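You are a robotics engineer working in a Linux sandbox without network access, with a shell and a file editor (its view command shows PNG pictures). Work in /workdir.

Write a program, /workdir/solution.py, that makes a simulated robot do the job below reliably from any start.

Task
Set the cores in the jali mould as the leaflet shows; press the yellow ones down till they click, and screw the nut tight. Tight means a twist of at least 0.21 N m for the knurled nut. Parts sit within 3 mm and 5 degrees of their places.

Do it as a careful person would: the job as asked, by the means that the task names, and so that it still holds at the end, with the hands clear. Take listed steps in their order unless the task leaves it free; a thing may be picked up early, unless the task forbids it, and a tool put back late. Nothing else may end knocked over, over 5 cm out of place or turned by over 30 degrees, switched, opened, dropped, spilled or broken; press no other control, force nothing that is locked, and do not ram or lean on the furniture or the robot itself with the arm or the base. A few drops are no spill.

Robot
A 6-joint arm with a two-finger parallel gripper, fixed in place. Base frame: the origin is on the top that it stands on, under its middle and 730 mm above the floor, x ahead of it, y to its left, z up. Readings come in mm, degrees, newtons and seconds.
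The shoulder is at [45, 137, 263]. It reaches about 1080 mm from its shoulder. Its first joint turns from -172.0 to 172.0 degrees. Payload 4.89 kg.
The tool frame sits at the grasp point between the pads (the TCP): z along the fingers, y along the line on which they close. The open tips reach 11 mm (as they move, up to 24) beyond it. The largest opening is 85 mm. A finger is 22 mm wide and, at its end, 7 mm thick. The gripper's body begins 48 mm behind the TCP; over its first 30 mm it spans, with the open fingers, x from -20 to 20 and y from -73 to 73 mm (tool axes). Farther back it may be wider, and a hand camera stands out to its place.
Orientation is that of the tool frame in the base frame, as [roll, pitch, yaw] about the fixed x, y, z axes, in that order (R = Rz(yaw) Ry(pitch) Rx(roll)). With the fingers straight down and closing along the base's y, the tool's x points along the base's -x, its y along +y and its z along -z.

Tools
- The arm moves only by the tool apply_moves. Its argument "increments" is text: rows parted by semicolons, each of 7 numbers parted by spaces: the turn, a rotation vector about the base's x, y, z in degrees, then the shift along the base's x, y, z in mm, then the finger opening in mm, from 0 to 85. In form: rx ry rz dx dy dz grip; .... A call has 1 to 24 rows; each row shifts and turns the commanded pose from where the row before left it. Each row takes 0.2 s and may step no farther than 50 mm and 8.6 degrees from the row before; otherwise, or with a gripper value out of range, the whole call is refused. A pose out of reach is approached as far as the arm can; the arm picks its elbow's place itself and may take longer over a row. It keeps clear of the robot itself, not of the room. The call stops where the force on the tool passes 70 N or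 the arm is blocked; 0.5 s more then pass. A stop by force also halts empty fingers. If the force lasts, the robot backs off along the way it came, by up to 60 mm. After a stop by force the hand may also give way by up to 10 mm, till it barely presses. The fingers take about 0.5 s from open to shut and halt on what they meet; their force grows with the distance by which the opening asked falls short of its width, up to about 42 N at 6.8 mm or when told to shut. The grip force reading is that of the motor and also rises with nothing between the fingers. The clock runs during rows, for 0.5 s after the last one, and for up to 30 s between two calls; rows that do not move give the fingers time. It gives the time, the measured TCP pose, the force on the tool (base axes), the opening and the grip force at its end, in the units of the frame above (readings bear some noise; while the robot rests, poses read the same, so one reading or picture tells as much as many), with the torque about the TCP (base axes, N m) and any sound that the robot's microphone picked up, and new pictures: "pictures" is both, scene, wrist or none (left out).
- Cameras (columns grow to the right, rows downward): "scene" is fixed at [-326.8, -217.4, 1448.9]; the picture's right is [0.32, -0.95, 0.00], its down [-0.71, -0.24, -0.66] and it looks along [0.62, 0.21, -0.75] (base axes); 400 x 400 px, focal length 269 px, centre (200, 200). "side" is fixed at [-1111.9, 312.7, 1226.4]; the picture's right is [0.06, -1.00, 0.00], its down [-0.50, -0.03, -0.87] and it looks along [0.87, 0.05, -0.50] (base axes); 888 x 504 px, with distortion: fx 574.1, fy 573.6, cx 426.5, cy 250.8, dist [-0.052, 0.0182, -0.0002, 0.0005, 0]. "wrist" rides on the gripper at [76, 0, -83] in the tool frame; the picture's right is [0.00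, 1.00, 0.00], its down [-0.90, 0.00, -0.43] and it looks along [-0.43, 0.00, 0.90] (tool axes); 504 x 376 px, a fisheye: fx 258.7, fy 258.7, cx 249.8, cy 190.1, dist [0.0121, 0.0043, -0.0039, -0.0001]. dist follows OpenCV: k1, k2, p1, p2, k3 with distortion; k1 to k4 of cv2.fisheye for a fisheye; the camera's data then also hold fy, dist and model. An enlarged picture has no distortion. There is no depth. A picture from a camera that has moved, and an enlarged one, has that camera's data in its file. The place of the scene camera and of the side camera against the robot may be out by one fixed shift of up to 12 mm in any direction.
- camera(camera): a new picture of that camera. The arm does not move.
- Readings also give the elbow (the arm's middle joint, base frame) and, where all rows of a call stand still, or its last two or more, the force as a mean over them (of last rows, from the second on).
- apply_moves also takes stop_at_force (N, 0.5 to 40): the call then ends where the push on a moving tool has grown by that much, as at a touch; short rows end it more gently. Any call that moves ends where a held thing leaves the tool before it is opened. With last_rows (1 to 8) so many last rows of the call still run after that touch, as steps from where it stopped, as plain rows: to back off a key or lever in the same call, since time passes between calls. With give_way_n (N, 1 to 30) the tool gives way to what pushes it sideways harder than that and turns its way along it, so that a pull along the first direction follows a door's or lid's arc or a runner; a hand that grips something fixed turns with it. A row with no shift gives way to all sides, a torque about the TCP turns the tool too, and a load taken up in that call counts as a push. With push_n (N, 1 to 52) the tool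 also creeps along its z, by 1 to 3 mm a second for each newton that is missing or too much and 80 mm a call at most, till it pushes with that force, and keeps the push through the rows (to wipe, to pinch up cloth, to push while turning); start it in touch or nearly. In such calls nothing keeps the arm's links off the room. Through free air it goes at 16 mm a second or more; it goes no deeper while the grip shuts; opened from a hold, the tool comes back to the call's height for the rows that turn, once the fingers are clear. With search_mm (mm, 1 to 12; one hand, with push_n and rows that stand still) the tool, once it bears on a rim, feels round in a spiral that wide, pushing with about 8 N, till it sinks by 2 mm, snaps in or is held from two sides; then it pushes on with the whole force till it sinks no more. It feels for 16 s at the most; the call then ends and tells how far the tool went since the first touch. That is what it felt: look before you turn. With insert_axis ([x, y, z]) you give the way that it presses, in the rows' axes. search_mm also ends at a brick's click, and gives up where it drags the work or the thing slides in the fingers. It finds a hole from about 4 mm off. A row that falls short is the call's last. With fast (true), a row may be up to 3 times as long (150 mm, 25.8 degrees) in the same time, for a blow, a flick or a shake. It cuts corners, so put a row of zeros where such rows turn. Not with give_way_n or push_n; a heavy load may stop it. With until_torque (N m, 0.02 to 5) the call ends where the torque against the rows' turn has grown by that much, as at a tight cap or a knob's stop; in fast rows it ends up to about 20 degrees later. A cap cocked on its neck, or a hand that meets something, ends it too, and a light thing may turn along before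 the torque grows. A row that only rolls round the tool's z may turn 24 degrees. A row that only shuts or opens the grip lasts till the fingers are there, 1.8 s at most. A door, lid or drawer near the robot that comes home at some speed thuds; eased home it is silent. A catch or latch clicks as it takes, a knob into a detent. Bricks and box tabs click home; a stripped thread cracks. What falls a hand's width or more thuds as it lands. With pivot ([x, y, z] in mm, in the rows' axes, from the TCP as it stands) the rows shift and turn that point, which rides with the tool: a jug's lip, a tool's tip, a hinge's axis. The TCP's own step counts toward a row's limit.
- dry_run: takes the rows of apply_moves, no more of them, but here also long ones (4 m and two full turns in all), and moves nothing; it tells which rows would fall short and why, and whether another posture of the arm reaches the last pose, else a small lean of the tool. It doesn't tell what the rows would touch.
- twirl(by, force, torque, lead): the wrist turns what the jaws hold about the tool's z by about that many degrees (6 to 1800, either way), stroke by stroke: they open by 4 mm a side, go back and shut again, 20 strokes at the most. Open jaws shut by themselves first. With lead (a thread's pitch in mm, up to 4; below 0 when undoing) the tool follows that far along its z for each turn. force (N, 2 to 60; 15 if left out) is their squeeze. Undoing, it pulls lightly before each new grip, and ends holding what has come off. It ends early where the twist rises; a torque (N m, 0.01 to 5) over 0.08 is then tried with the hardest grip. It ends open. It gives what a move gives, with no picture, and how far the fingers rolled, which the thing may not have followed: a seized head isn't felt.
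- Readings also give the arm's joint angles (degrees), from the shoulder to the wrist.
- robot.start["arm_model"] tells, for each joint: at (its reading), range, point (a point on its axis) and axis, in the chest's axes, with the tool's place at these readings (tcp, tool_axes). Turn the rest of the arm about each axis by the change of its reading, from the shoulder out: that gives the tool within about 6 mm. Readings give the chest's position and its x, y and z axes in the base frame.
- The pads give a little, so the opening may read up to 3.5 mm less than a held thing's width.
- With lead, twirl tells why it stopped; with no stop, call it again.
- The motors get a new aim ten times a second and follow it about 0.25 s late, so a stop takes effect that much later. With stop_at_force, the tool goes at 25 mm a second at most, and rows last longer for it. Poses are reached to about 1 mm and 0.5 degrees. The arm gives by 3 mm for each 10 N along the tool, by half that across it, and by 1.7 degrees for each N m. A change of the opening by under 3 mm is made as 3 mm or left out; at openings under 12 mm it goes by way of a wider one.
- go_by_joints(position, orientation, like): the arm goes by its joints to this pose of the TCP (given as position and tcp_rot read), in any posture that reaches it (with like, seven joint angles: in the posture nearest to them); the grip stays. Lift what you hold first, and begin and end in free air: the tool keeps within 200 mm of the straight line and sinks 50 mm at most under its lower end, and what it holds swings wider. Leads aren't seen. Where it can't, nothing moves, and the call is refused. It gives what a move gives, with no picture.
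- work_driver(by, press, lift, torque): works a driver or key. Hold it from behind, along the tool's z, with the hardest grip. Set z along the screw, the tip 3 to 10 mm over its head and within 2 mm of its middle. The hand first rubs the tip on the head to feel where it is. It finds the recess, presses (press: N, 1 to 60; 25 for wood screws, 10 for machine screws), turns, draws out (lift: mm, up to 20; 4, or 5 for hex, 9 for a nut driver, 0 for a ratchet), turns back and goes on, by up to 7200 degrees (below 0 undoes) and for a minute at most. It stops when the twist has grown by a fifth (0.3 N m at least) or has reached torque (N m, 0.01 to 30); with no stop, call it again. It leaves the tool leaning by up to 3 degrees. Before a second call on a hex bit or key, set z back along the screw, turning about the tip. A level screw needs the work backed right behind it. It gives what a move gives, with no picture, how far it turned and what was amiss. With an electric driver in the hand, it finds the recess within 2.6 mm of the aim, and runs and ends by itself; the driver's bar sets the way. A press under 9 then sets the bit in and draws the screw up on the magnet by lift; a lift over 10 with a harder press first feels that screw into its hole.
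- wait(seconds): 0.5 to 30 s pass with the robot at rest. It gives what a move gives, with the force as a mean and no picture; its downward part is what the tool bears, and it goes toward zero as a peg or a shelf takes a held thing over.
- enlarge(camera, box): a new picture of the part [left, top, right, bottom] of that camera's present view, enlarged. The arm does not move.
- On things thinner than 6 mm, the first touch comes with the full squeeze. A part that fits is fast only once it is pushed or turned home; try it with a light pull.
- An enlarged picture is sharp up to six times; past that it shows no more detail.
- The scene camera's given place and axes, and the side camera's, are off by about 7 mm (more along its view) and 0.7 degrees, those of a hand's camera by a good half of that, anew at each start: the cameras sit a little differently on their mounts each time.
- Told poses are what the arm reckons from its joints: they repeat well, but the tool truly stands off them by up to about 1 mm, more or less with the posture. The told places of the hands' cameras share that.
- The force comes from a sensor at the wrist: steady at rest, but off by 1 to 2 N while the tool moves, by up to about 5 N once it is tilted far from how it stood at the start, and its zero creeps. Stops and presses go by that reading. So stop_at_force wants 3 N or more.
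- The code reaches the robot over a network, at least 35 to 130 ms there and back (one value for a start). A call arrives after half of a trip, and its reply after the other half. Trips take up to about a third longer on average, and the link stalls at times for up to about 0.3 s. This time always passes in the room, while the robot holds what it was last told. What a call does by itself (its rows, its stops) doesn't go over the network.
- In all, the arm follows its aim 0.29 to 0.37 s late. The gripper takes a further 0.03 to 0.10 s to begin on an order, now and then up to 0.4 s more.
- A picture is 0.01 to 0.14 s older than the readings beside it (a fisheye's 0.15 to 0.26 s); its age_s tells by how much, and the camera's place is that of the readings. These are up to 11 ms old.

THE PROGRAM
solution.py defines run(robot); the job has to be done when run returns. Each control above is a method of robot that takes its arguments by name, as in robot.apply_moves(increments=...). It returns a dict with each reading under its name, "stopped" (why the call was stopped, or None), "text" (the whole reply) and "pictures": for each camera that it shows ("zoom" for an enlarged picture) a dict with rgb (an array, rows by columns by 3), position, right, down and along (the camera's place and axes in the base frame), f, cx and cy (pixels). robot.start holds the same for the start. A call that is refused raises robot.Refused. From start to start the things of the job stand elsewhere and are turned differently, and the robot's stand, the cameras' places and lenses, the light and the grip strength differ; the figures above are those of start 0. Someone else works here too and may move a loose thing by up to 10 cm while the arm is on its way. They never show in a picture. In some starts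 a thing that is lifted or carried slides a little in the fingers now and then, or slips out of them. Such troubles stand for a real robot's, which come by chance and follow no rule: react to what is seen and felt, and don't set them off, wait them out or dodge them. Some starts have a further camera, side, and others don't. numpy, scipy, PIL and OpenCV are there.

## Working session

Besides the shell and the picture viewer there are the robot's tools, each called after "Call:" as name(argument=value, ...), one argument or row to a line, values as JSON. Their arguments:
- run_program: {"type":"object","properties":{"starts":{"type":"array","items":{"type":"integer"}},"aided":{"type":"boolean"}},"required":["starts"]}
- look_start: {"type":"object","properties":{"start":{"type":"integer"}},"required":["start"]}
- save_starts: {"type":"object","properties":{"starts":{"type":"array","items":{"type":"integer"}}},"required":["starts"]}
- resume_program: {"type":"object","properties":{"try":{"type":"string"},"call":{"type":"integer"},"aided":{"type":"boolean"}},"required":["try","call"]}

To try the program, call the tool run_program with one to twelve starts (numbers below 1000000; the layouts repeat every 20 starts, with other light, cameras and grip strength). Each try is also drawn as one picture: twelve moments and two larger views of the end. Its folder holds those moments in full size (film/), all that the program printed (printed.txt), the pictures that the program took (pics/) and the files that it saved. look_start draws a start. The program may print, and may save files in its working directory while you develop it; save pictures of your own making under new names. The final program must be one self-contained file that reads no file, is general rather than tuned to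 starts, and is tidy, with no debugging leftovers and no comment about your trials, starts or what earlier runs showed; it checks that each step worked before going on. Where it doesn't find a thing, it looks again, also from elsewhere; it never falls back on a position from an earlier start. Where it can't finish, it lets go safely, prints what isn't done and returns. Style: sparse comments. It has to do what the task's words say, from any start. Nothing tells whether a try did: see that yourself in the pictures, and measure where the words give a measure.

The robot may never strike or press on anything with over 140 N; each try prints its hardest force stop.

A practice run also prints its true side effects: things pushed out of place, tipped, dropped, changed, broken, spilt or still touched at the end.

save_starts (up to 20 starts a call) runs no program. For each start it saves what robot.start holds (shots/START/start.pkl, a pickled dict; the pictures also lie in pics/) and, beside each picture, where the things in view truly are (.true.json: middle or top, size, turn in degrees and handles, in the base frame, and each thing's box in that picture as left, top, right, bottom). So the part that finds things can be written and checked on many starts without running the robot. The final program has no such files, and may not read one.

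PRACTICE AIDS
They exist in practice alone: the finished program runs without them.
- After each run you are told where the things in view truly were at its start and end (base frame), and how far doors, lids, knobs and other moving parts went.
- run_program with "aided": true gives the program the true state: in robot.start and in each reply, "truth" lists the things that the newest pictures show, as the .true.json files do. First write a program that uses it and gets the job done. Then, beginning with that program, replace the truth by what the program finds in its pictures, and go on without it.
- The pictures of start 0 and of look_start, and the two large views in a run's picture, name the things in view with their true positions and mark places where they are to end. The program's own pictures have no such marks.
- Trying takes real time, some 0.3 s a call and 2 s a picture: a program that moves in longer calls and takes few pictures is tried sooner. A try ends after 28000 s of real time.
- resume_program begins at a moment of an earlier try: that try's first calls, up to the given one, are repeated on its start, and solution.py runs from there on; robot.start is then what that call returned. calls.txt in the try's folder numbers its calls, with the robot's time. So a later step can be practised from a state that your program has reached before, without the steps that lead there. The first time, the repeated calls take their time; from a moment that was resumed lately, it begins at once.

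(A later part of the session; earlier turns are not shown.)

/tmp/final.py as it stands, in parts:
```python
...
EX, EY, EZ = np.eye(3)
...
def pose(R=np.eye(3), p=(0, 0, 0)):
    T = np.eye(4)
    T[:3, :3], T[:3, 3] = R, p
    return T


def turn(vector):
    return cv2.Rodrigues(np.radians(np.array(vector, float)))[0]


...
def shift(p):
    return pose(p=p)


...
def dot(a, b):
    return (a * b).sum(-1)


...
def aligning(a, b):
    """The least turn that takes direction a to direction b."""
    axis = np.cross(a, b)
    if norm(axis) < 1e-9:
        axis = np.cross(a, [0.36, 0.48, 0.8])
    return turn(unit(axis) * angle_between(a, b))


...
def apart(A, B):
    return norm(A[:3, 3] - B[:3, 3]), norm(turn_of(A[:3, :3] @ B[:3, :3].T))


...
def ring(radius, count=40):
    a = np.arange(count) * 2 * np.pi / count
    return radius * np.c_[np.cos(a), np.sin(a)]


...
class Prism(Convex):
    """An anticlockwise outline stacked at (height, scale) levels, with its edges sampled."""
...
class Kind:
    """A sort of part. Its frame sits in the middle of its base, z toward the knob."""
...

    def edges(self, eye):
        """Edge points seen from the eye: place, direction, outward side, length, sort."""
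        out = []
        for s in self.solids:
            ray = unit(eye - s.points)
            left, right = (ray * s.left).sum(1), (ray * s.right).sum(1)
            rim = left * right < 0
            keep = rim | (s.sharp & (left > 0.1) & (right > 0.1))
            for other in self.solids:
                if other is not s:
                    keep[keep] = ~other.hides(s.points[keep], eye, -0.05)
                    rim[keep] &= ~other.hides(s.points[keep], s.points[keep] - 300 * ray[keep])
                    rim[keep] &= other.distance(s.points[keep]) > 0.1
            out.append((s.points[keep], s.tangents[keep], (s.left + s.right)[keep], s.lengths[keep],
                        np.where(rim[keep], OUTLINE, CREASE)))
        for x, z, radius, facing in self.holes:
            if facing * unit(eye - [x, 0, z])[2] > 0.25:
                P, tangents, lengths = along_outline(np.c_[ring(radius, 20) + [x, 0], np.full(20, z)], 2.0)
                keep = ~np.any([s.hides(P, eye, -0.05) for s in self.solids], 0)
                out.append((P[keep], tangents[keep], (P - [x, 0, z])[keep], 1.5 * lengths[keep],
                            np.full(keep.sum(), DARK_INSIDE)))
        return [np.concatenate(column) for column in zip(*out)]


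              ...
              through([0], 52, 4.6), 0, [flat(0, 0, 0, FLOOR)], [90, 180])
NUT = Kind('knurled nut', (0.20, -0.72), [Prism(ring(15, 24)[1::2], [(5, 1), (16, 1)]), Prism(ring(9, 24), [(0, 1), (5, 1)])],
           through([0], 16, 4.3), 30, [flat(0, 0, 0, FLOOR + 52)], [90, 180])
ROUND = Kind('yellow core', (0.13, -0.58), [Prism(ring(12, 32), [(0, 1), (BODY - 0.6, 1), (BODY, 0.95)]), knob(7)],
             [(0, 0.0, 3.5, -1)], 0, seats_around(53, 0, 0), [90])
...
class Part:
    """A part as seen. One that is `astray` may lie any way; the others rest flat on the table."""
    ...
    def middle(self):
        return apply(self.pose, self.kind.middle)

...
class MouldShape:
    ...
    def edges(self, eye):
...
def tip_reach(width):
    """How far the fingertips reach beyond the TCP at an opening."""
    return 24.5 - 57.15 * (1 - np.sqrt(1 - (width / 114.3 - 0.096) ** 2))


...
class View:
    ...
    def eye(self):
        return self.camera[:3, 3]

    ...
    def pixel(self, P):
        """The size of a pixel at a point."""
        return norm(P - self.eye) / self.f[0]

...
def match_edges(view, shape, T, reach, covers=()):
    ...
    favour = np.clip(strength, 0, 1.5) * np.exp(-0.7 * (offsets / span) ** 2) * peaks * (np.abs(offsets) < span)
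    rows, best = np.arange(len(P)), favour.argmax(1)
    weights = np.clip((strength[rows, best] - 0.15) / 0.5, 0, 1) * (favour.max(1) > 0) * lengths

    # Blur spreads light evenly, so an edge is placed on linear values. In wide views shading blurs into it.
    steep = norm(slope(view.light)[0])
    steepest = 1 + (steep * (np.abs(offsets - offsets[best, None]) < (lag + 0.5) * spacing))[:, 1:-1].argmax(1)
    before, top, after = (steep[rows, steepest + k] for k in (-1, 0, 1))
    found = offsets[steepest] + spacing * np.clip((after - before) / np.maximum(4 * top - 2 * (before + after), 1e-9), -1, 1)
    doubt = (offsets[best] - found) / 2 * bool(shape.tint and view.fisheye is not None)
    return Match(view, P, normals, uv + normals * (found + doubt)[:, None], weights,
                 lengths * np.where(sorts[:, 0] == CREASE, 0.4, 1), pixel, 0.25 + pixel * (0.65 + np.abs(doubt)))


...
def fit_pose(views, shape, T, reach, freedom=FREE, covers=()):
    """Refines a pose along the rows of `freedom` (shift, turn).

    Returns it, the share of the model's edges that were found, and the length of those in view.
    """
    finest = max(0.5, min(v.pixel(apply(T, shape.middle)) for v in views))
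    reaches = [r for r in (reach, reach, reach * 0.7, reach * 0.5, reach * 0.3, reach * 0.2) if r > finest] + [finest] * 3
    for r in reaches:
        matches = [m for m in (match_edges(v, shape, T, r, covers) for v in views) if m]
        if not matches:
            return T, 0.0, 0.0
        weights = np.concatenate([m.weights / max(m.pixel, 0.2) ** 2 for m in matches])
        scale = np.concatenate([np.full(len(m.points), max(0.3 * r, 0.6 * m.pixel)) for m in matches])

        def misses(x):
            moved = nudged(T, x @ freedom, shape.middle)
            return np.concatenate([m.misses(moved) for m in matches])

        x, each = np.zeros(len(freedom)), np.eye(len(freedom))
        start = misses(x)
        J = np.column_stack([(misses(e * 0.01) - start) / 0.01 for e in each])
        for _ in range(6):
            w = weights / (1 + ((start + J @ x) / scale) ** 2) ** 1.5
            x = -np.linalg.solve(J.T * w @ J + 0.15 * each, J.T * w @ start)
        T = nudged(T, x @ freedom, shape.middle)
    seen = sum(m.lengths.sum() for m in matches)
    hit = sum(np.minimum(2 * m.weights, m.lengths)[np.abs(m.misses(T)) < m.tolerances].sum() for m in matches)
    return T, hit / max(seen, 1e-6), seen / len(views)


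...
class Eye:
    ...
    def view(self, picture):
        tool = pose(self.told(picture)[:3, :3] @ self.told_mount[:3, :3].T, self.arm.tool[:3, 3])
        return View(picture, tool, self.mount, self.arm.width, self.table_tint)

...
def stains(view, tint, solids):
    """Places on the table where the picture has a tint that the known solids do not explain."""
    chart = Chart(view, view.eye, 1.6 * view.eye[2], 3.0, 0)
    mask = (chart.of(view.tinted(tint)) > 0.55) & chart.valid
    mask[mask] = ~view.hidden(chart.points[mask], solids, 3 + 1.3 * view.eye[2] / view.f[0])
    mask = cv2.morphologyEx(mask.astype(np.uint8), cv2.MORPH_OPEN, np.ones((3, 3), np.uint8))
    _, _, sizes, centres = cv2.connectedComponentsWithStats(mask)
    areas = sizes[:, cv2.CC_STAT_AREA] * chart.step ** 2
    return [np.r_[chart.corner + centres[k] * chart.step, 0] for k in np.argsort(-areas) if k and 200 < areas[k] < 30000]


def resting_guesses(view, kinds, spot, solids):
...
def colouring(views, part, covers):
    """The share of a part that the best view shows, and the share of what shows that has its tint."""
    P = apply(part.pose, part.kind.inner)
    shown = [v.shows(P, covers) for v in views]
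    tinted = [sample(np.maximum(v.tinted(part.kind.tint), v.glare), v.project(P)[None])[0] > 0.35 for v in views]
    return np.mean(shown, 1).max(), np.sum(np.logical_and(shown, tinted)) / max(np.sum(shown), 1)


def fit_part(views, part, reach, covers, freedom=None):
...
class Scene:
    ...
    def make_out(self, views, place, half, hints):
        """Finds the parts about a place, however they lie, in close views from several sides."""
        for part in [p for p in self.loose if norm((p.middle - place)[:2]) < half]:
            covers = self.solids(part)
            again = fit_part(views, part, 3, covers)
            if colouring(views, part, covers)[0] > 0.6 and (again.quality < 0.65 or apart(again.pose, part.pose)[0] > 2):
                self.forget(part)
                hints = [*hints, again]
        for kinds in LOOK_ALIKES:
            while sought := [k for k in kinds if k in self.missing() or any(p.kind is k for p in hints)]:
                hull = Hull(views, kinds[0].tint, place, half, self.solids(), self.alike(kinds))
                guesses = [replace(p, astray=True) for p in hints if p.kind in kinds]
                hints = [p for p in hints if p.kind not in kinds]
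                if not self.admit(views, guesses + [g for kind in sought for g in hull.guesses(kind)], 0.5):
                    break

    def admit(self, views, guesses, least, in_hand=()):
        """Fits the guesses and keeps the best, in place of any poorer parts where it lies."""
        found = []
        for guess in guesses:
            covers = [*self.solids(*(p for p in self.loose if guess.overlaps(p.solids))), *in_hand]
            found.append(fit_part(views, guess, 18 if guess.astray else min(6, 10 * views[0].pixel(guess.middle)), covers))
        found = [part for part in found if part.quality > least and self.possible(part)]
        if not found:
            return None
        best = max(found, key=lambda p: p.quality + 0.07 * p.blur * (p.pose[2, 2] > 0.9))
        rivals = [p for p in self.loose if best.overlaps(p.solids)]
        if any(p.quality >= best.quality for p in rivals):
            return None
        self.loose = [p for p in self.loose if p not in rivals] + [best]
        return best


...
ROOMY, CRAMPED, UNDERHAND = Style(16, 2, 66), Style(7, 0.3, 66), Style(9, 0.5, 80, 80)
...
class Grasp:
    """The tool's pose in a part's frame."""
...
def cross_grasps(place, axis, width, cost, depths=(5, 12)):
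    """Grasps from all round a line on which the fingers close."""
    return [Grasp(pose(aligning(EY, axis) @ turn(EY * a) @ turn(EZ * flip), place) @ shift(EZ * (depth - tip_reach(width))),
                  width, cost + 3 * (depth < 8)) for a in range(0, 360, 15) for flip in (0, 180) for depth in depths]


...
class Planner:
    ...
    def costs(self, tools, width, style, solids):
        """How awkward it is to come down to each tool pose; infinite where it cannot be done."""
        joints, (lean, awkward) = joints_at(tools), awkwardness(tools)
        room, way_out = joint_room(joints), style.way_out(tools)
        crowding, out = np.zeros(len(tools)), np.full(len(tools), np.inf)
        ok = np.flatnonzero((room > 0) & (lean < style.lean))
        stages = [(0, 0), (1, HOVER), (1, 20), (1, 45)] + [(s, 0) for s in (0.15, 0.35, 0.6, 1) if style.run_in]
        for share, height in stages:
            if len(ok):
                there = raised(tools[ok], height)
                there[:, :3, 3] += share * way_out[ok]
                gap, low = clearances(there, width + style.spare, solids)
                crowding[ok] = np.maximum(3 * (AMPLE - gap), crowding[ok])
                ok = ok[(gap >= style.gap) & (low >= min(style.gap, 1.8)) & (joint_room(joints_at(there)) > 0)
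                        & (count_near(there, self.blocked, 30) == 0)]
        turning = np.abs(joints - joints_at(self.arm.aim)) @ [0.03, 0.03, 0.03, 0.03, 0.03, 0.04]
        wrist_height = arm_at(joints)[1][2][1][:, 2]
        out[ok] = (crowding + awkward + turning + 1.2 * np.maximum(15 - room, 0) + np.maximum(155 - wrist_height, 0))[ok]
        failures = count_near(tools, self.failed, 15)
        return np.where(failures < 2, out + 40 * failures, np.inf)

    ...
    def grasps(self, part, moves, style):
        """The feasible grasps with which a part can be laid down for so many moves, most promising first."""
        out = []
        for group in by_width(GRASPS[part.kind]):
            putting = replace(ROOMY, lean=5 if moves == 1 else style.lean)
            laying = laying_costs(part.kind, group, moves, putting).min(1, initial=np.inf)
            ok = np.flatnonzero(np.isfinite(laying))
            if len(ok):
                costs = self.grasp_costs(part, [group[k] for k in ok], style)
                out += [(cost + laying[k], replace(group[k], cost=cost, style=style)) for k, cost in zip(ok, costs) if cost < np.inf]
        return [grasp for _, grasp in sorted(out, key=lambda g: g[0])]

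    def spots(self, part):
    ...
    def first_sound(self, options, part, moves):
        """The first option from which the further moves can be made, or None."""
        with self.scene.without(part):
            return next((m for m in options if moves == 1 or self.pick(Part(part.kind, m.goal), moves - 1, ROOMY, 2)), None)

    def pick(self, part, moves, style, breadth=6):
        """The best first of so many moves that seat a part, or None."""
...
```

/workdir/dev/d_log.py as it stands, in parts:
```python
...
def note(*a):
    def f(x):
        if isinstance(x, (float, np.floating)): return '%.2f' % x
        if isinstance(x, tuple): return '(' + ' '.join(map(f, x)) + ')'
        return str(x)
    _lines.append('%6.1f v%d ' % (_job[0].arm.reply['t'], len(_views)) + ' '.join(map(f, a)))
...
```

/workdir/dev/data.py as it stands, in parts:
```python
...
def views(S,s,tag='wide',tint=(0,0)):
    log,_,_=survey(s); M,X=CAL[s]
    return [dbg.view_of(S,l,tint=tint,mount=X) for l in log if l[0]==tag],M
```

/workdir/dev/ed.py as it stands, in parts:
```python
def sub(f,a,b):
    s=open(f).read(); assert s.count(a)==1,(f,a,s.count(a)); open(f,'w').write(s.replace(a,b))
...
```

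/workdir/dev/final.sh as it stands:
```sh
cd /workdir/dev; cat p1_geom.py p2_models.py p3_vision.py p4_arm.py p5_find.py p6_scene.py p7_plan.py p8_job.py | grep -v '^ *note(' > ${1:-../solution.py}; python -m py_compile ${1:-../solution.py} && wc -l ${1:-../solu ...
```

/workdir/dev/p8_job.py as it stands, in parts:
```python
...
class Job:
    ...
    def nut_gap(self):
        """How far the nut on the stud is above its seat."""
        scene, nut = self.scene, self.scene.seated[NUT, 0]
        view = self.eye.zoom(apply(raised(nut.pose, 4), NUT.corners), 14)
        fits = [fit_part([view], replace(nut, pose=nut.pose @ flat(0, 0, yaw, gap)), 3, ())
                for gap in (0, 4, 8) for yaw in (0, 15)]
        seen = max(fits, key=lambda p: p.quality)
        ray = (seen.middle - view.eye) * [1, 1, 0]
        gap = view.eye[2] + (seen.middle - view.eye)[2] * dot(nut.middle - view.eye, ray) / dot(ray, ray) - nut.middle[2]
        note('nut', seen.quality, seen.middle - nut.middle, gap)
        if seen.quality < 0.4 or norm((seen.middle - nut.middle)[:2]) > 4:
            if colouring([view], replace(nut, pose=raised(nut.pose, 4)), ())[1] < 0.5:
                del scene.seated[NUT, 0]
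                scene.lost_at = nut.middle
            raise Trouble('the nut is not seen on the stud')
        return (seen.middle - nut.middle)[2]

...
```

```bash
cd /workdir/dev && cat > /tmp/e.py <<'EOF'
from ed import *
sub('p2_models.py',"""NUT = Kind('knurled nut', (0.20, -0.72), [Prism(ring(15, 24)[1::2], [(5, 1), (16, 1)]), Prism(ring(9, 24), [(0, 1), (5, 1)])],
""","""NUT = Kind('knurled nut', (0.20, -0.72),
           [Prism(ring(15, 24)[1::2], [(5, 1), (16, 1)]), Prism(ring(9, 24), [(0, 1), (5, 1)])],
""")
sub('p3_vision.py',"""    found = offsets[steepest] + spacing * np.clip((after - before) / np.maximum(4 * top - 2 * (before + after), 1e-9), -1, 1)
""","""    curvature = np.maximum(4 * top - 2 * (before + after), 1e-9)
    found = offsets[steepest] + spacing * np.clip((after - before) / curvature, -1, 1)
""")
sub('p3_vision.py',"""    reaches = [r for r in (reach, reach, reach * 0.7, reach * 0.5, reach * 0.3, reach * 0.2) if r > finest] + [finest] * 3
    for r in reaches:
""","""    for r in [reach * s for s in (1, 1, 0.7, 0.5, 0.3, 0.2) if reach * s > finest] + [finest] * 3:
""")
sub('p5_find.py',"""    return [np.r_[chart.corner + centres[k] * chart.step, 0] for k in np.argsort(-areas) if k and 200 < areas[k] < 30000]
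""","""    return [np.r_[chart.corner + centres[k] * chart.step, 0]
            for k in np.argsort(-areas) if k and 200 < areas[k] < 30000]
""")
sub('p6_scene.py',"""            if colouring(views, part, covers)[0] > 0.6 and (again.quality < 0.65 or apart(again.pose, part.pose)[0] > 2):
""","""            changed = again.quality < 0.65 or apart(again.pose, part.pose)[0] > 2
            if changed and colouring(views, part, covers)[0] > 0.6:
""")
sub('p6_scene.py',"""            found.append(fit_part(views, guess, 18 if guess.astray else min(6, 10 * views[0].pixel(guess.middle)), covers))
""","""            reach = 18 if guess.astray else min(6, 10 * views[0].pixel(guess.middle))
            found.append(fit_part(views, guess, reach, covers))
""")
f='p7_plan.py'
sub(f,"""    return [Grasp(pose(aligning(EY, axis) @ turn(EY * a) @ turn(EZ * flip), place) @ shift(EZ * (depth - tip_reach(width))),
                  width, cost + 3 * (depth < 8)) for a in range(0, 360, 15) for flip in (0, 180) for depth in depths]
""","""    axes = [aligning(EY, axis) @ turn(EY * a) @ turn(EZ * flip) for a in range(0, 360, 15) for flip in (0, 180)]
    return [Grasp(pose(R, place) @ shift(EZ * (depth - tip_reach(width))), width, cost + 3 * (depth < 8))
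            for R in axes for depth in depths]
""")
sub(f,"""        out[ok] = (crowding + awkward + turning + 1.2 * np.maximum(15 - room, 0) + np.maximum(155 - wrist_height, 0))[ok]
""","""        strain = 1.2 * np.maximum(15 - room, 0) + np.maximum(155 - wrist_height, 0)
        out[ok] = (crowding + awkward + turning + strain)[ok]
""")
sub(f,"""                out += [(cost + laying[k], replace(group[k], cost=cost, style=style)) for k, cost in zip(ok, costs) if cost < np.inf]
""","""                out += [(cost + laying[k], replace(group[k], cost=cost, style=style))
                        for k, cost in zip(ok, costs) if cost < np.inf]
""")
sub(f,"""            return next((m for m in options if moves == 1 or self.pick(Part(part.kind, m.goal), moves - 1, ROOMY, 2)), None)
""","""            sound = (m for m in options if moves == 1 or self.pick(Part(part.kind, m.goal), moves - 1, ROOMY, 2))
            return next(sound, None)
""")
f='p8_job.py'
sub(f,"""        ray = (seen.middle - view.eye) * [1, 1, 0]
        gap = view.eye[2] + (seen.middle - view.eye)[2] * dot(nut.middle - view.eye, ray) / dot(ray, ray) - nut.middle[2]
        note('nut', seen.quality, seen.middle - nut.middle, gap)
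""","""        note('nut', seen.quality, seen.middle - nut.middle)
""")
sub('p2_models.py',"""    def edges(self, eye):
        P, tangents, lengths = self.outline""","""    def edges(self, _):
        P, tangents, lengths = self.outline""")
EOF
PYTHONPATH=. python /tmp/e.py; sh final.sh /tmp/final.py; python lint.py /tmp/final.py; OMP_NUM_THREADS=1 python t25.py 0 16 3; sh build.sh d_log.py
```

```text
2024 /tmp/final.py
unused def run
0 8 s 19 c(15,15,w48)
16 13 s 21 y(0,0,w24) y(15,0,w58) f(30,30,w14)
3 12 s 23 k(30,30,w29) y(0,0,w24) p(15,15,w14) p(15,15,w14) f(15,15,w14)
2082 ../solution.py
```

Call:
run_program(
  starts=[45,46,47,48,49,50,51,52,53,54],
)

```text
start 45: the program ran to its end; ended at 1009 s after 540 calls; force stops 0; side effects: none; picture: runs/024_start45/film.png
truly, at the start (base frame, mm): petal core middle [364.0, -113.0, 29.0], turned -175.0 degrees; petal core middle [714.0, -261.0, 29.0], turned -128.0 degrees; petal core middle [754.0, -383.0, 29.0], turned 10.0 degrees; petal core middle [764.0, -491.0, 29.0], turned 56.0 degrees; fan core middle [267.0, -385.0, 29.0], turned -53.0 degrees; fan core middle [233.0, -313.0, 29.0], turned -179.0 degrees; fan core middle [134.0, -367.0, 29.0], turned -81.0 degrees; fan core middle [291.0, -479.0, 29.0], turned 48.0 degrees; centre core middle [279.0, -220.0, 26.0], turned -83.0 degrees; small round core middle [885.0, -449.0, 12.0], turned -165.0 degrees; small round core middle [757.0, -143.0, 12.0], turned 107.0 degrees; small round core middle [910.0, -219.0, 12.0], turned 141.0 degrees; small round core middle [941.0, -366.0, 12.0], turned 9.0 degrees; knurled nut middle [214.0, -575.0, 8.0], turned 103.0 degrees; jali mould middle [500.0, -340.0, 37.0], turned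 180.0 degrees
truly, at the end (base frame, mm): petal core middle [437.0, -276.0, 33.0], turned 135.0 degrees; petal core middle [564.0, -276.0, 33.0], turned -135.0 degrees; petal core middle [564.0, -403.0, 33.0], turned -45.0 degrees; petal core middle [437.0, -403.0, 33.0], turned 45.0 degrees; fan core middle [407.0, -340.0, 33.0], turned -90.0 degrees; fan core middle [500.0, -247.0, 33.0], turned -180.0 degrees; fan core middle [593.0, -340.0, 33.0], turned 90.0 degrees; fan core middle [500.0, -433.0, 33.0], turned 0.0 degrees; centre core middle [500.0, -340.0, 30.0], turned -23.0 degrees; small round core middle [447.0, -340.0, 33.0], turned 44.0 degrees; small round core middle [500.0, -287.0, 33.0], turned 101.0 degrees; small round core middle [553.0, -340.0, 33.0], turned 42.0 degrees; small round core middle [500.0, -393.0, 33.0], turned -41.0 degrees; knurled nut middle [500.0, -340.0, 64.0], turned 109.0 degrees; jali mould middle [500.0, -340.0, 37.0], turned 180.0 degrees; leaflet middle [474.0, -666.0, 133.0], turned -178.0 degrees
seated 14 t 1008.9 cpu 56 troubles 1

start 46: the program ran to its end; ended at 932 s after 538 calls; force stops 0; side effects: none; picture: runs/024_start46/film.png
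truly, at the start (base frame, mm): petal core middle [587.0, -111.0, 29.0], turned 19.0 degrees; petal core middle [727.0, -431.0, 29.0], turned 121.0 degrees; petal core middle [839.0, -262.0, 29.0], turned -98.0 degrees; petal core middle [919.0, -435.0, 29.0], turned 157.0 degrees; fan core middle [295.0, -432.0, 29.0], turned -93.0 degrees; fan core middle [125.0, -494.0, 29.0], turned -68.0 degrees; fan core middle [394.0, -126.0, 29.0], turned 154.0 degrees; fan core middle [287.0, -304.0, 29.0], turned 10.0 degrees; centre core middle [259.0, -181.0, 26.0], turned 106.0 degrees; small round core middle [705.0, -298.0, 12.0], turned 35.0 degrees; small round core middle [671.0, -130.0, 12.0], turned 88.0 degrees; small round core middle [586.0, -519.0, 12.0], turned 179.0 degrees; small round core middle [819.0, -119.0, 12.0], turned 8.0 degrees; knurled nut middle [298.0, -110.0, 8.0], turned 30.0 degrees; jali mould middle [500.0, -340.0, 37.0], turned 180.0 degrees
truly, at the end (base frame, mm): petal core middle [564.0, -276.0, 33.0], turned 45.0 degrees; petal core middle [564.0, -403.0, 33.0], turned 135.0 degrees; petal core middle [437.0, -403.0, 33.0], turned -135.0 degrees; petal core middle [437.0, -276.0, 33.0], turned 135.0 degrees; fan core middle [500.0, -432.0, 33.0], turned -1.0 degrees; fan core middle [593.0, -339.0, 33.0], turned 90.0 degrees; fan core middle [500.0, -247.0, 33.0], turned 180.0 degrees; fan core middle [407.0, -340.0, 33.0], turned -90.0 degrees; centre core middle [500.0, -339.0, 30.0], turned 121.0 degrees; small round core middle [553.0, -340.0, 33.0], turned 30.0 degrees; small round core middle [500.0, -287.0, 33.0], turned -135.0 degrees; small round core middle [447.0, -340.0, 33.0], turned 35.0 degrees; small round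 core middle [500.0, -393.0, 33.0], turned -122.0 degrees; knurled nut middle [500.0, -340.0, 64.0], turned -8.0 degrees; jali mould middle [500.0, -340.0, 37.0], turned -180.0 degrees; leaflet middle [493.0, -661.0, 133.0], turned 177.0 degrees
seated 14 t 932.0 cpu 50 troubles 0

start 47: the program ran to its end; ended at 983 s after 551 calls; force stops 0; side effects: none; picture: runs/024_start47/film.png
truly, at the start (base frame, mm): petal core middle [845.0, -158.0, 29.0], turned -28.0 degrees; petal core middle [945.0, -360.0, 29.0], turned 69.0 degrees; petal core middle [926.0, -484.0, 29.0], turned -167.0 degrees; petal core middle [770.0, -489.0, 29.0], turned 78.0 degrees; fan core middle [429.0, -89.0, 29.0], turned 70.0 degrees; fan core middle [274.0, -497.0, 29.0], turned -69.0 degrees; fan core middle [335.0, -366.0, 29.0], turned 37.0 degrees; fan core middle [363.0, -240.0, 29.0], turned -84.0 degrees; centre core middle [245.0, -312.0, 26.0], turned -41.0 degrees; small round core middle [864.0, -330.0, 12.0], turned 101.0 degrees; small round core middle [944.0, -244.0, 12.0], turned -122.0 degrees; small round core middle [821.0, -241.0, 12.0], turned 180.0 degrees; small round core middle [696.0, -95.0, 12.0], turned -34.0 degrees; knurled nut middle [367.0, -510.0, 8.0], turned -130.0 degrees
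truly, at the end (base frame, mm): petal core middle [613.0, -276.0, 33.0], turned -135.0 degrees; petal core middle [486.0, -404.0, 33.0], turned 45.0 degrees; petal core middle [486.0, -276.0, 33.0], turned 135.0 degrees; petal core middle [614.0, -404.0, 33.0], turned 135.0 degrees; fan core middle [550.0, -247.0, 33.0], turned 180.0 degrees; fan core middle [550.0, -433.0, 33.0], turned 0.0 degrees; fan core middle [643.0, -339.0, 33.0], turned 90.0 degrees; fan core middle [457.0, -340.0, 33.0], turned -91.0 degrees; centre core middle [549.0, -340.0, 30.0], turned 4.0 degrees; small round core middle [550.0, -393.0, 33.0], turned 103.0 degrees; small round core middle [497.0, -340.0, 33.0], turned -40.0 degrees; small round core middle [550.0, -287.0, 33.0], turned 91.0 degrees; small round core middle [603.0, -340.0, 33.0], turned 22.0 degrees; knurled nut middle [550.0, -340.0, 64.0], turned -130.0 degrees; jali mould middle [550.0, -340.0, 37.0], turned 180.0 degrees; leaflet middle [552.0, -668.0, 133.0], turned 178.0 degrees
seated 14 t 982.6 cpu 51 troubles 3

start 48: the program ran to its end; ended at 888 s after 474 calls; force stops 0; side effects: none; picture: runs/024_start48/film.png
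truly, at the start (base frame, mm): petal core middle [766.0, -119.0, 29.0], turned -106.0 degrees; petal core middle [767.0, -365.0, 29.0], turned -169.0 degrees; petal core middle [959.0, -214.0, 29.0], turned -152.0 degrees; petal core middle [747.0, -526.0, 29.0], turned 91.0 degrees; fan core middle [322.0, -224.0, 29.0], turned 130.0 degrees; fan core middle [458.0, -98.0, 29.0], turned 45.0 degrees; fan core middle [305.0, -389.0, 29.0], turned 161.0 degrees; fan core middle [322.0, -463.0, 29.0], turned -27.0 degrees; centre core middle [142.0, -449.0, 26.0], turned -71.0 degrees; small round core middle [874.0, -489.0, 12.0], turned 154.0 degrees; small round core middle [899.0, -413.0, 12.0], turned 125.0 degrees; small round core middle [765.0, -282.0, 12.0], turned -157.0 degrees; small round core middle [856.0, -198.0, 12.0], turned 94.0 degrees; knurled nut middle [354.0, -140.0, 8.0], turned -132.0 degrees
truly, at the end (base frame, mm): petal core middle [613.0, -275.0, 33.0], turned -135.0 degrees; petal core middle [613.0, -403.0, 33.0], turned 135.0 degrees; petal core middle [486.0, -277.0, 33.0], turned 135.0 degrees; petal core middle [486.0, -403.0, 33.0], turned 45.0 degrees; fan core middle [549.0, -247.0, 33.0], turned 180.0 degrees; fan core middle [457.0, -340.0, 33.0], turned -90.0 degrees; fan core middle [643.0, -339.0, 33.0], turned 90.0 degrees; fan core middle [550.0, -433.0, 33.0], turned -1.0 degrees; centre core middle [549.0, -340.0, 30.0], turned -11.0 degrees; small round core middle [550.0, -393.0, 33.0], turned 74.0 degrees; small round core middle [497.0, -340.0, 33.0], turned 32.0 degrees; small round core middle [550.0, -287.0, 33.0], turned 90.0 degrees; small round core middle [603.0, -340.0, 33.0], turned -164.0 degrees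; knurled nut middle [550.0, -340.0, 64.0], turned -160.0 degrees; jali mould middle [550.0, -340.0, 37.0], turned -180.0 degrees; leaflet middle [463.0, -664.0, 133.0], turned -179.0 degrees
seated 14 t 887.5 cpu 41 troubles 0

start 49: the program ran to its end; ended at 954 s after 534 calls; force stops 0; side effects: none; picture: runs/024_start49/film.png
truly, at the start (base frame, mm): petal core middle [770.0, -258.0, 29.0], turned 118.0 degrees; petal core middle [684.0, -450.0, 29.0], turned 47.0 degrees; petal core middle [794.0, -630.0, 29.0], turned 13.0 degrees; petal core middle [585.0, -574.0, 29.0], turned -115.0 degrees; fan core middle [334.0, -105.0, 29.0], turned -34.0 degrees; fan core middle [364.0, -9.0, 29.0], turned 17.0 degrees; fan core middle [628.0, -90.0, 29.0], turned 11.0 degrees; fan core middle [587.0, 71.0, 29.0], turned 33.0 degrees; centre core middle [498.0, 0.0, 26.0], turned 138.0 degrees; small round core middle [823.0, -170.0, 12.0], turned -109.0 degrees; small round core middle [666.0, -665.0, 12.0], turned 146.0 degrees; small round core middle [796.0, -386.0, 12.0], turned -62.0 degrees; small round core middle [716.0, -562.0, 12.0], turned 64.0 degrees; knurled nut middle [451.0, 135.0, 8.0], turned -140.0 degrees; jali mould middle [502.0, -276.0, 37.0], turned 135.0 degrees
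truly, at the end (base frame, mm): petal core middle [502.0, -365.0, 33.0], turned 90.0 degrees; petal core middle [592.0, -275.0, 33.0], turned 0.0 degrees; petal core middle [412.0, -275.0, 33.0], turned 0.0 degrees; petal core middle [502.0, -185.0, 33.0], turned -90.0 degrees; fan core middle [436.0, -210.0, 33.0], turned -135.0 degrees; fan core middle [568.0, -341.0, 33.0], turned 45.0 degrees; fan core middle [568.0, -210.0, 33.0], turned 135.0 degrees; fan core middle [436.0, -341.0, 33.0], turned -45.0 degrees; centre core middle [502.0, -275.0, 30.0], turned 92.0 degrees; small round core middle [539.0, -312.0, 33.0], turned 15.0 degrees; small round core middle [464.0, -312.0, 33.0], turned 49.0 degrees; small round core middle [539.0, -237.0, 33.0], turned 33.0 degrees; small round core middle [464.0, -237.0, 33.0], turned -105.0 degrees; knurled nut middle [502.0, -275.0, 64.0], turned 126.0 degrees; jali mould middle [502.0, -275.0, 37.0], turned 135.0 degrees; leaflet middle [270.0, -512.0, 133.0], turned 135.0 degrees
seated 14 t 953.9 cpu 49 troubles 0

start 50: the program ran to its end; ended at 1066 s after 590 calls; force stops 0; side effects: none; picture: runs/024_start50/film.png
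truly, at the start (base frame, mm): petal core middle [846.0, -313.0, 29.0], turned -67.0 degrees; petal core middle [628.0, -76.0, 29.0], turned 81.0 degrees; petal core middle [1006.0, -411.0, 29.0], turned 9.0 degrees; petal core middle [832.0, -451.0, 29.0], turned 97.0 degrees; fan core middle [519.0, -143.0, 29.0], turned -153.0 degrees; fan core middle [226.0, -220.0, 29.0], turned 109.0 degrees; fan core middle [231.0, -490.0, 29.0], turned -136.0 degrees; fan core middle [334.0, -379.0, 29.0], turned 5.0 degrees; centre core middle [382.0, -292.0, 26.0], turned 12.0 degrees; small round core middle [789.0, -193.0, 12.0], turned -158.0 degrees; small round core middle [894.0, -589.0, 12.0], turned 179.0 degrees; small round core middle [962.0, -165.0, 12.0], turned 160.0 degrees; small round core middle [945.0, -258.0, 12.0], turned -154.0 degrees; knurled nut middle [413.0, -201.0, 8.0], turned -119.0 degrees
truly, at the end (base frame, mm): petal core middle [663.0, -277.0, 33.0], turned -135.0 degrees; petal core middle [536.0, -276.0, 33.0], turned 135.0 degrees; petal core middle [536.0, -403.0, 33.0], turned 45.0 degrees; petal core middle [663.0, -403.0, 33.0], turned 135.0 degrees; fan core middle [600.0, -247.0, 33.0], turned -180.0 degrees; fan core middle [693.0, -340.0, 33.0], turned 90.0 degrees; fan core middle [600.0, -433.0, 33.0], turned 0.0 degrees; fan core middle [507.0, -340.0, 33.0], turned -90.0 degrees; centre core middle [599.0, -340.0, 30.0], turned 26.0 degrees; small round core middle [653.0, -340.0, 33.0], turned 46.0 degrees; small round core middle [600.0, -393.0, 33.0], turned 57.0 degrees; small round core middle [547.0, -340.0, 33.0], turned 47.0 degrees; small round core middle [600.0, -287.0, 33.0], turned 90.0 degrees; knurled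 nut middle [600.0, -340.0, 64.0], turned -127.0 degrees; jali mould middle [600.0, -340.0, 37.0], turned 180.0 degrees; leaflet middle [559.0, -663.0, 133.0], turned 180.0 degrees
seated 14 t 1066.3 cpu 52 troubles 2

start 51: the program ran to its end; ended at 974 s after 568 calls; force stops 0; side effects: none; picture: runs/024_start51/film.png
truly, at the start (base frame, mm): petal core middle [485.0, -588.0, 29.0], turned -159.0 degrees; petal core middle [324.0, -674.0, 29.0], turned -123.0 degrees; petal core middle [101.0, -820.0, 29.0], turned 43.0 degrees; petal core middle [111.0, -650.0, 29.0], turned 162.0 degrees; fan core middle [282.0, -183.0, 29.0], turned 99.0 degrees; fan core middle [336.0, -134.0, 29.0], turned 121.0 degrees; fan core middle [438.0, -173.0, 29.0], turned -77.0 degrees; fan core middle [30.0, -264.0, 29.0], turned 117.0 degrees; centre core middle [491.0, -421.0, 26.0], turned 155.0 degrees; small round core middle [344.0, -782.0, 12.0], turned -93.0 degrees; small round core middle [435.0, -809.0, 12.0], turned 17.0 degrees; small round core middle [512.0, -689.0, 12.0], turned 136.0 degrees; small round core middle [300.0, -920.0, 12.0], turned -72.0 degrees; knurled nut middle [325.0, -250.0, 8.0], turned 121.0 degrees; jali mould middle [260.0, -450.0, 37.0], turned 90.0 degrees; leaflet middle [-74.0, -557.0, 133.0], turned 91.0 degrees
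truly, at the end (base frame, mm): petal core middle [324.0, -386.0, 33.0], turned -135.0 degrees; petal core middle [196.0, -513.0, 33.0], turned -135.0 degrees; petal core middle [197.0, -386.0, 33.0], turned 135.0 degrees; petal core middle [323.0, -514.0, 33.0], turned 135.0 degrees; fan core middle [353.0, -449.0, 33.0], turned 89.0 degrees; fan core middle [260.0, -543.0, 33.0], turned -1.0 degrees; fan core middle [260.0, -357.0, 33.0], turned -180.0 degrees; fan core middle [167.0, -450.0, 33.0], turned -90.0 degrees; centre core middle [260.0, -450.0, 30.0], turned 110.0 degrees; small round core middle [207.0, -450.0, 33.0], turned -9.0 degrees; small round core middle [260.0, -503.0, 33.0], turned -38.0 degrees; small round core middle [313.0, -450.0, 33.0], turned 16.0 degrees; small round core middle [260.0, -397.0, 33.0], turned -35.0 degrees; knurled nut middle [260.0, -450.0, 64.0], turned 80.0 degrees; jali mould middle [260.0, -450.0, 37.0], turned 90.0 degrees; leaflet middle [-74.0, -557.0, 133.0], turned 91.0 degrees
seated 14 t 973.8 cpu 50 troubles 1

start 52: the program ran to its end; ended at 911 s after 519 calls; force stops 0; side effects: none; picture: runs/024_start52/film.png
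truly, at the start (base frame, mm): petal core middle [680.0, 427.0, 29.0], turned -107.0 degrees; petal core middle [753.0, 304.0, 29.0], turned 149.0 degrees; petal core middle [720.0, 571.0, 29.0], turned -26.0 degrees; petal core middle [815.0, 202.0, 29.0], turned 78.0 degrees; fan core middle [276.0, 95.0, 29.0], turned 64.0 degrees; fan core middle [379.0, -16.0, 29.0], turned -76.0 degrees; fan core middle [303.0, -223.0, 29.0], turned 39.0 degrees; fan core middle [505.0, -108.0, 29.0], turned 156.0 degrees; centre core middle [433.0, -230.0, 26.0], turned 92.0 degrees; small round core middle [847.0, 393.0, 12.0], turned -150.0 degrees; small round core middle [523.0, 467.0, 12.0], turned -150.0 degrees; small round core middle [866.0, 300.0, 12.0], turned -143.0 degrees; knurled nut middle [220.0, -64.0, 8.0], turned 150.0 degrees; jali mould middle [559.0, 148.0, 37.0], turned -135.0 degrees
truly, at the end (base frame, mm): petal core middle [468.0, 148.0, 33.0], turned -180.0 degrees; petal core middle [648.0, 148.0, 33.0], turned -180.0 degrees; petal core middle [558.0, 58.0, 33.0], turned -90.0 degrees; petal core middle [558.0, 238.0, 33.0], turned 90.0 degrees; fan core middle [624.0, 214.0, 33.0], turned 135.0 degrees; fan core middle [493.0, 214.0, 33.0], turned -135.0 degrees; fan core middle [624.0, 83.0, 33.0], turned 45.0 degrees; fan core middle [492.0, 83.0, 33.0], turned -45.0 degrees; centre core middle [558.0, 148.0, 30.0], turned 137.0 degrees; small round core middle [595.0, 111.0, 33.0], turned -75.0 degrees; small round core middle [595.0, 186.0, 33.0], turned 103.0 degrees; small round core middle [520.0, 111.0, 33.0], turned 72.0 degrees; small round core middle [520.0, 186.0, 33.0], turned 137.0 degrees; knurled nut middle [558.0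, 149.0, 64.0], turned -172.0 degrees; jali mould middle [558.0, 149.0, 37.0], turned -135.0 degrees; leaflet middle [811.0, -72.0, 133.0], turned -136.0 degrees
seated 14 t 911.0 cpu 47 troubles 0

start 53: the program ran to its end; ended at 1109 s after 602 calls; force stops 0; side effects: none; picture: runs/024_start53/film.png
truly, at the start (base frame, mm): petal core middle [816.0, -262.0, 29.0], turned 82.0 degrees; petal core middle [639.0, -120.0, 29.0], turned -152.0 degrees; petal core middle [821.0, -455.0, 29.0], turned 85.0 degrees; petal core middle [984.0, -436.0, 29.0], turned 79.0 degrees; fan core middle [528.0, -58.0, 29.0], turned -86.0 degrees; fan core middle [321.0, -357.0, 29.0], turned -101.0 degrees; fan core middle [494.0, -521.0, 29.0], turned 170.0 degrees; fan core middle [397.0, -117.0, 29.0], turned -47.0 degrees; centre core middle [203.0, -390.0, 26.0], turned 134.0 degrees; small round core middle [928.0, -155.0, 12.0], turned 139.0 degrees; small round core middle [777.0, -22.0, 12.0], turned -45.0 degrees; small round core middle [773.0, -137.0, 12.0], turned -159.0 degrees; small round core middle [965.0, -307.0, 12.0], turned 94.0 degrees; knurled nut middle [263.0, -216.0, 8.0], turned -114.0 degrees; jali mould middle [600.0, -340.0, 37.0], turned 180.0 degrees
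truly, at the end (base frame, mm): petal core middle [663.0, -276.0, 33.0], turned 45.0 degrees; petal core middle [536.0, -276.0, 33.0], turned 136.0 degrees; petal core middle [663.0, -403.0, 33.0], turned 135.0 degrees; petal core middle [536.0, -403.0, 33.0], turned 45.0 degrees; fan core middle [600.0, -247.0, 33.0], turned -180.0 degrees; fan core middle [507.0, -340.0, 33.0], turned -90.0 degrees; fan core middle [693.0, -339.0, 33.0], turned 90.0 degrees; fan core middle [600.0, -433.0, 33.0], turned 0.0 degrees; centre core middle [599.0, -339.0, 30.0], turned 178.0 degrees; small round core middle [600.0, -392.0, 33.0], turned 91.0 degrees; small round core middle [653.0, -339.0, 33.0], turned 17.0 degrees; small round core middle [600.0, -286.0, 33.0], turned 88.0 degrees; small round core middle [547.0, -339.0, 33.0], turned -163.0 degrees; knurled nut middle [600.0, -339.0, 64.0], turned -102.0 degrees; jali mould middle [600.0, -339.0, 37.0], turned 180.0 degrees; leaflet middle [600.0, -662.0, 133.0], turned 180.0 degrees
seated 14 t 1108.4 cpu 61 troubles 4

start 54: the program ran to its end; ended at 918 s after 489 calls; force stops 0; side effects: none; picture: runs/024_start54/film.png
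truly, at the start (base frame, mm): petal core middle [928.0, -53.0, 29.0], turned -41.0 degrees; petal core middle [627.0, 66.0, 29.0], turned 91.0 degrees; petal core middle [951.0, -462.0, 29.0], turned -4.0 degrees; petal core middle [763.0, -136.0, 29.0], turned 49.0 degrees; fan core middle [409.0, -41.0, 29.0], turned 10.0 degrees; fan core middle [212.0, -305.0, 29.0], turned 87.0 degrees; fan core middle [300.0, -235.0, 29.0], turned 117.0 degrees; fan core middle [252.0, -431.0, 29.0], turned -21.0 degrees; centre core middle [91.0, -285.0, 26.0], turned -127.0 degrees; small round core middle [855.0, -361.0, 12.0], turned 126.0 degrees; small round core middle [890.0, -240.0, 12.0], turned 163.0 degrees; small round core middle [959.0, -250.0, 12.0], turned -69.0 degrees; knurled nut middle [331.0, -139.0, 8.0], turned -40.0 degrees
truly, at the end (base frame, mm): petal core middle [614.0, -304.0, 33.0], turned -45.0 degrees; petal core middle [486.0, -176.0, 33.0], turned 135.0 degrees; petal core middle [920.0, -487.0, 21.0], turned -1.0 degrees; petal core middle [614.0, -176.0, 33.0], turned 45.0 degrees; fan core middle [409.0, -41.0, 29.0], turned 10.0 degrees; fan core middle [212.0, -305.0, 29.0], turned 87.0 degrees; fan core middle [300.0, -235.0, 29.0], turned 117.0 degrees; fan core middle [252.0, -431.0, 29.0], turned -21.0 degrees; centre core middle [550.0, -240.0, 30.0], turned -18.0 degrees; small round core middle [603.0, -240.0, 33.0], turned 43.0 degrees; small round core middle [550.0, -187.0, 33.0], turned 92.0 degrees; small round core middle [497.0, -240.0, 33.0], turned 40.0 degrees; leaflet middle [564.0, -537.0, 133.0], turned 177.0 degrees; jali mould middle [550.0, -240.0, 37.0], turned 180.0 degrees
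Not done: seat 1 x petal core, seat 4 x fan core, inspect the mould. Last trouble: no petal core can be taken
seated 9 t 917.7 cpu 44 troubles 32
```

```bash
cd /workdir/runs; for s in 45 47 50 51 53; do echo == $s; grep "TROUBLE\|blocked" 024_start$s/notes.txt | cut -c1-140; done; echo == 54; grep -v "  REPLY" 024_start54/notes.txt | tail -48 | head -24 | cut -c1-200
```

```text
== 45
 338.5 v44 TROUBLE Trouble('the yellow core has moved') [ 755.4 -135.9   27.5] 39.60
== 47
 427.9 v61 TROUBLE Trouble('the yellow core has moved') [ 863.5 -324.2   30.2] 39.40
 524.6 v80 TROUBLE Trouble('the yellow core slipped out') [ 941.3 -247.3  100.1] 0.00
 707.7 v122 TROUBLE Trouble('the petal core slipped out') [ 796.6 -240.9   95.3] 0.00
== 50
 897.6 v176 TROUBLE Trouble('the mould has moved') [ 607.8 -327.5  229.5] 13.60
 931.0 v183 TROUBLE Trouble('the mould has moved') [ 605.8 -324.3  230. ] 13.60
== 51
 678.0 v119 TROUBLE Trouble('the petal core slipped out') [ 402.1 -501.   146.7] 0.00
== 53
  94.7 v23 TROUBLE Trouble('the knurled nut has moved') [ 268.9 -220.3   29.7] 42.10
 772.0 v135 TROUBLE Trouble('the fan core slipped out') [ 493.4 -518.8  136.4] 0.00
 915.0 v170 TROUBLE Trouble('the fan core cannot go where it was meant to') [ 331.6 -406.7  101.1] 40.30
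 978.2 v182 TROUBLE Trouble('the fan core slipped out') [ 360.  -399.9  135.7] 0.00
== 54
 761.9 v126 examined petal core [ 785.68 -236.38   23.2 ] ([ 785.73 -236.29   23.2 ] 0.98) 14 16 False
 768.1 v127 there 0.98 (0.82 0.93) 0.44
 769.8 v127 gripped 14.00 14 [-0.03 -0.21  0.52] [-0.72  0.14  1.75]
 769.8 v128 shut 0.98 [-0.13 -0.39  0.  ] [0. 0. 0.]
 771.5 v128 TROUBLE Trouble('the petal core slipped out') [ 785.6 -236.2  136.1] 0.00
 779.6 v131 examined petal core [ 785.07 -237.91   23.2 ] ([ 785.19 -237.9    23.2 ] 0.95) 14 16 False
 785.8 v132 there 0.90 (0.82 0.93) 0.34
 787.7 v132 gripped 14.00 14 [ 0.01 -0.4   0.12] [-0.26  0.41  1.58]
 787.7 v133 shut 0.93 [-0.18 -0.26  0.  ] [0.   0.   0.01]
 792.7 v134 grip petal core 0.92 False [0.   0.22 0.04] [ 0.02 -0.01 -0.03]
 792.7 v135 mouldcheck 0.94 884.65 (0.66 0.03)
 797.8 v136 grip petal core 0.91 False [-0.    0.25 -0.  ] [-0.29  0.08 -0.03]
 803.6 v136 insert True 0.23 [-0.   -0.35] [-0.95  0.46  1.25]
 807.3 v137 seated petal core 0.95 [ 0.21 -0.44 -0.05] 1.06
 812.1 v139 examined petal core [ 950.5  -462.24   23.2 ] ([ 950.81 -462.4    23.2 ] 0.95) 14 16 False
 818.2 v140 there 0.94 (0.95 0.98) 0.88
 819.9 v140 gripped 13.60 14 [0.15 0.13 0.1 ] [-0.73 -0.98  2.98]
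 819.9 v141 shut 0.93 [ 0.09 -0.34  0.  ] [0.   0.   0.13]
 822.1 v141 TROUBLE Trouble('the petal core slipped out') [ 944.5 -458.2  138.9] 0.00
 827.7 v142 TROUBLE Trouble('no petal core can be taken') [ 852.5 -412.   242.4] 85.20
 831.2 v142 TROUBLE Trouble('no petal core can be taken') [ 852.5 -411.9  242.4] 85.20
 834.2 v142 TROUBLE Trouble('no petal core can be taken') [ 852.6 -411.9  242.4] 85.20
 837.2 v142 TROUBLE Trouble('no petal core can be taken') [ 852.5 -411.9  242.4] 85.20
 840.3 v142 TROUBLE Trouble('no petal core can be taken') [ 852.6 -411.9  242.4] 85.20
```

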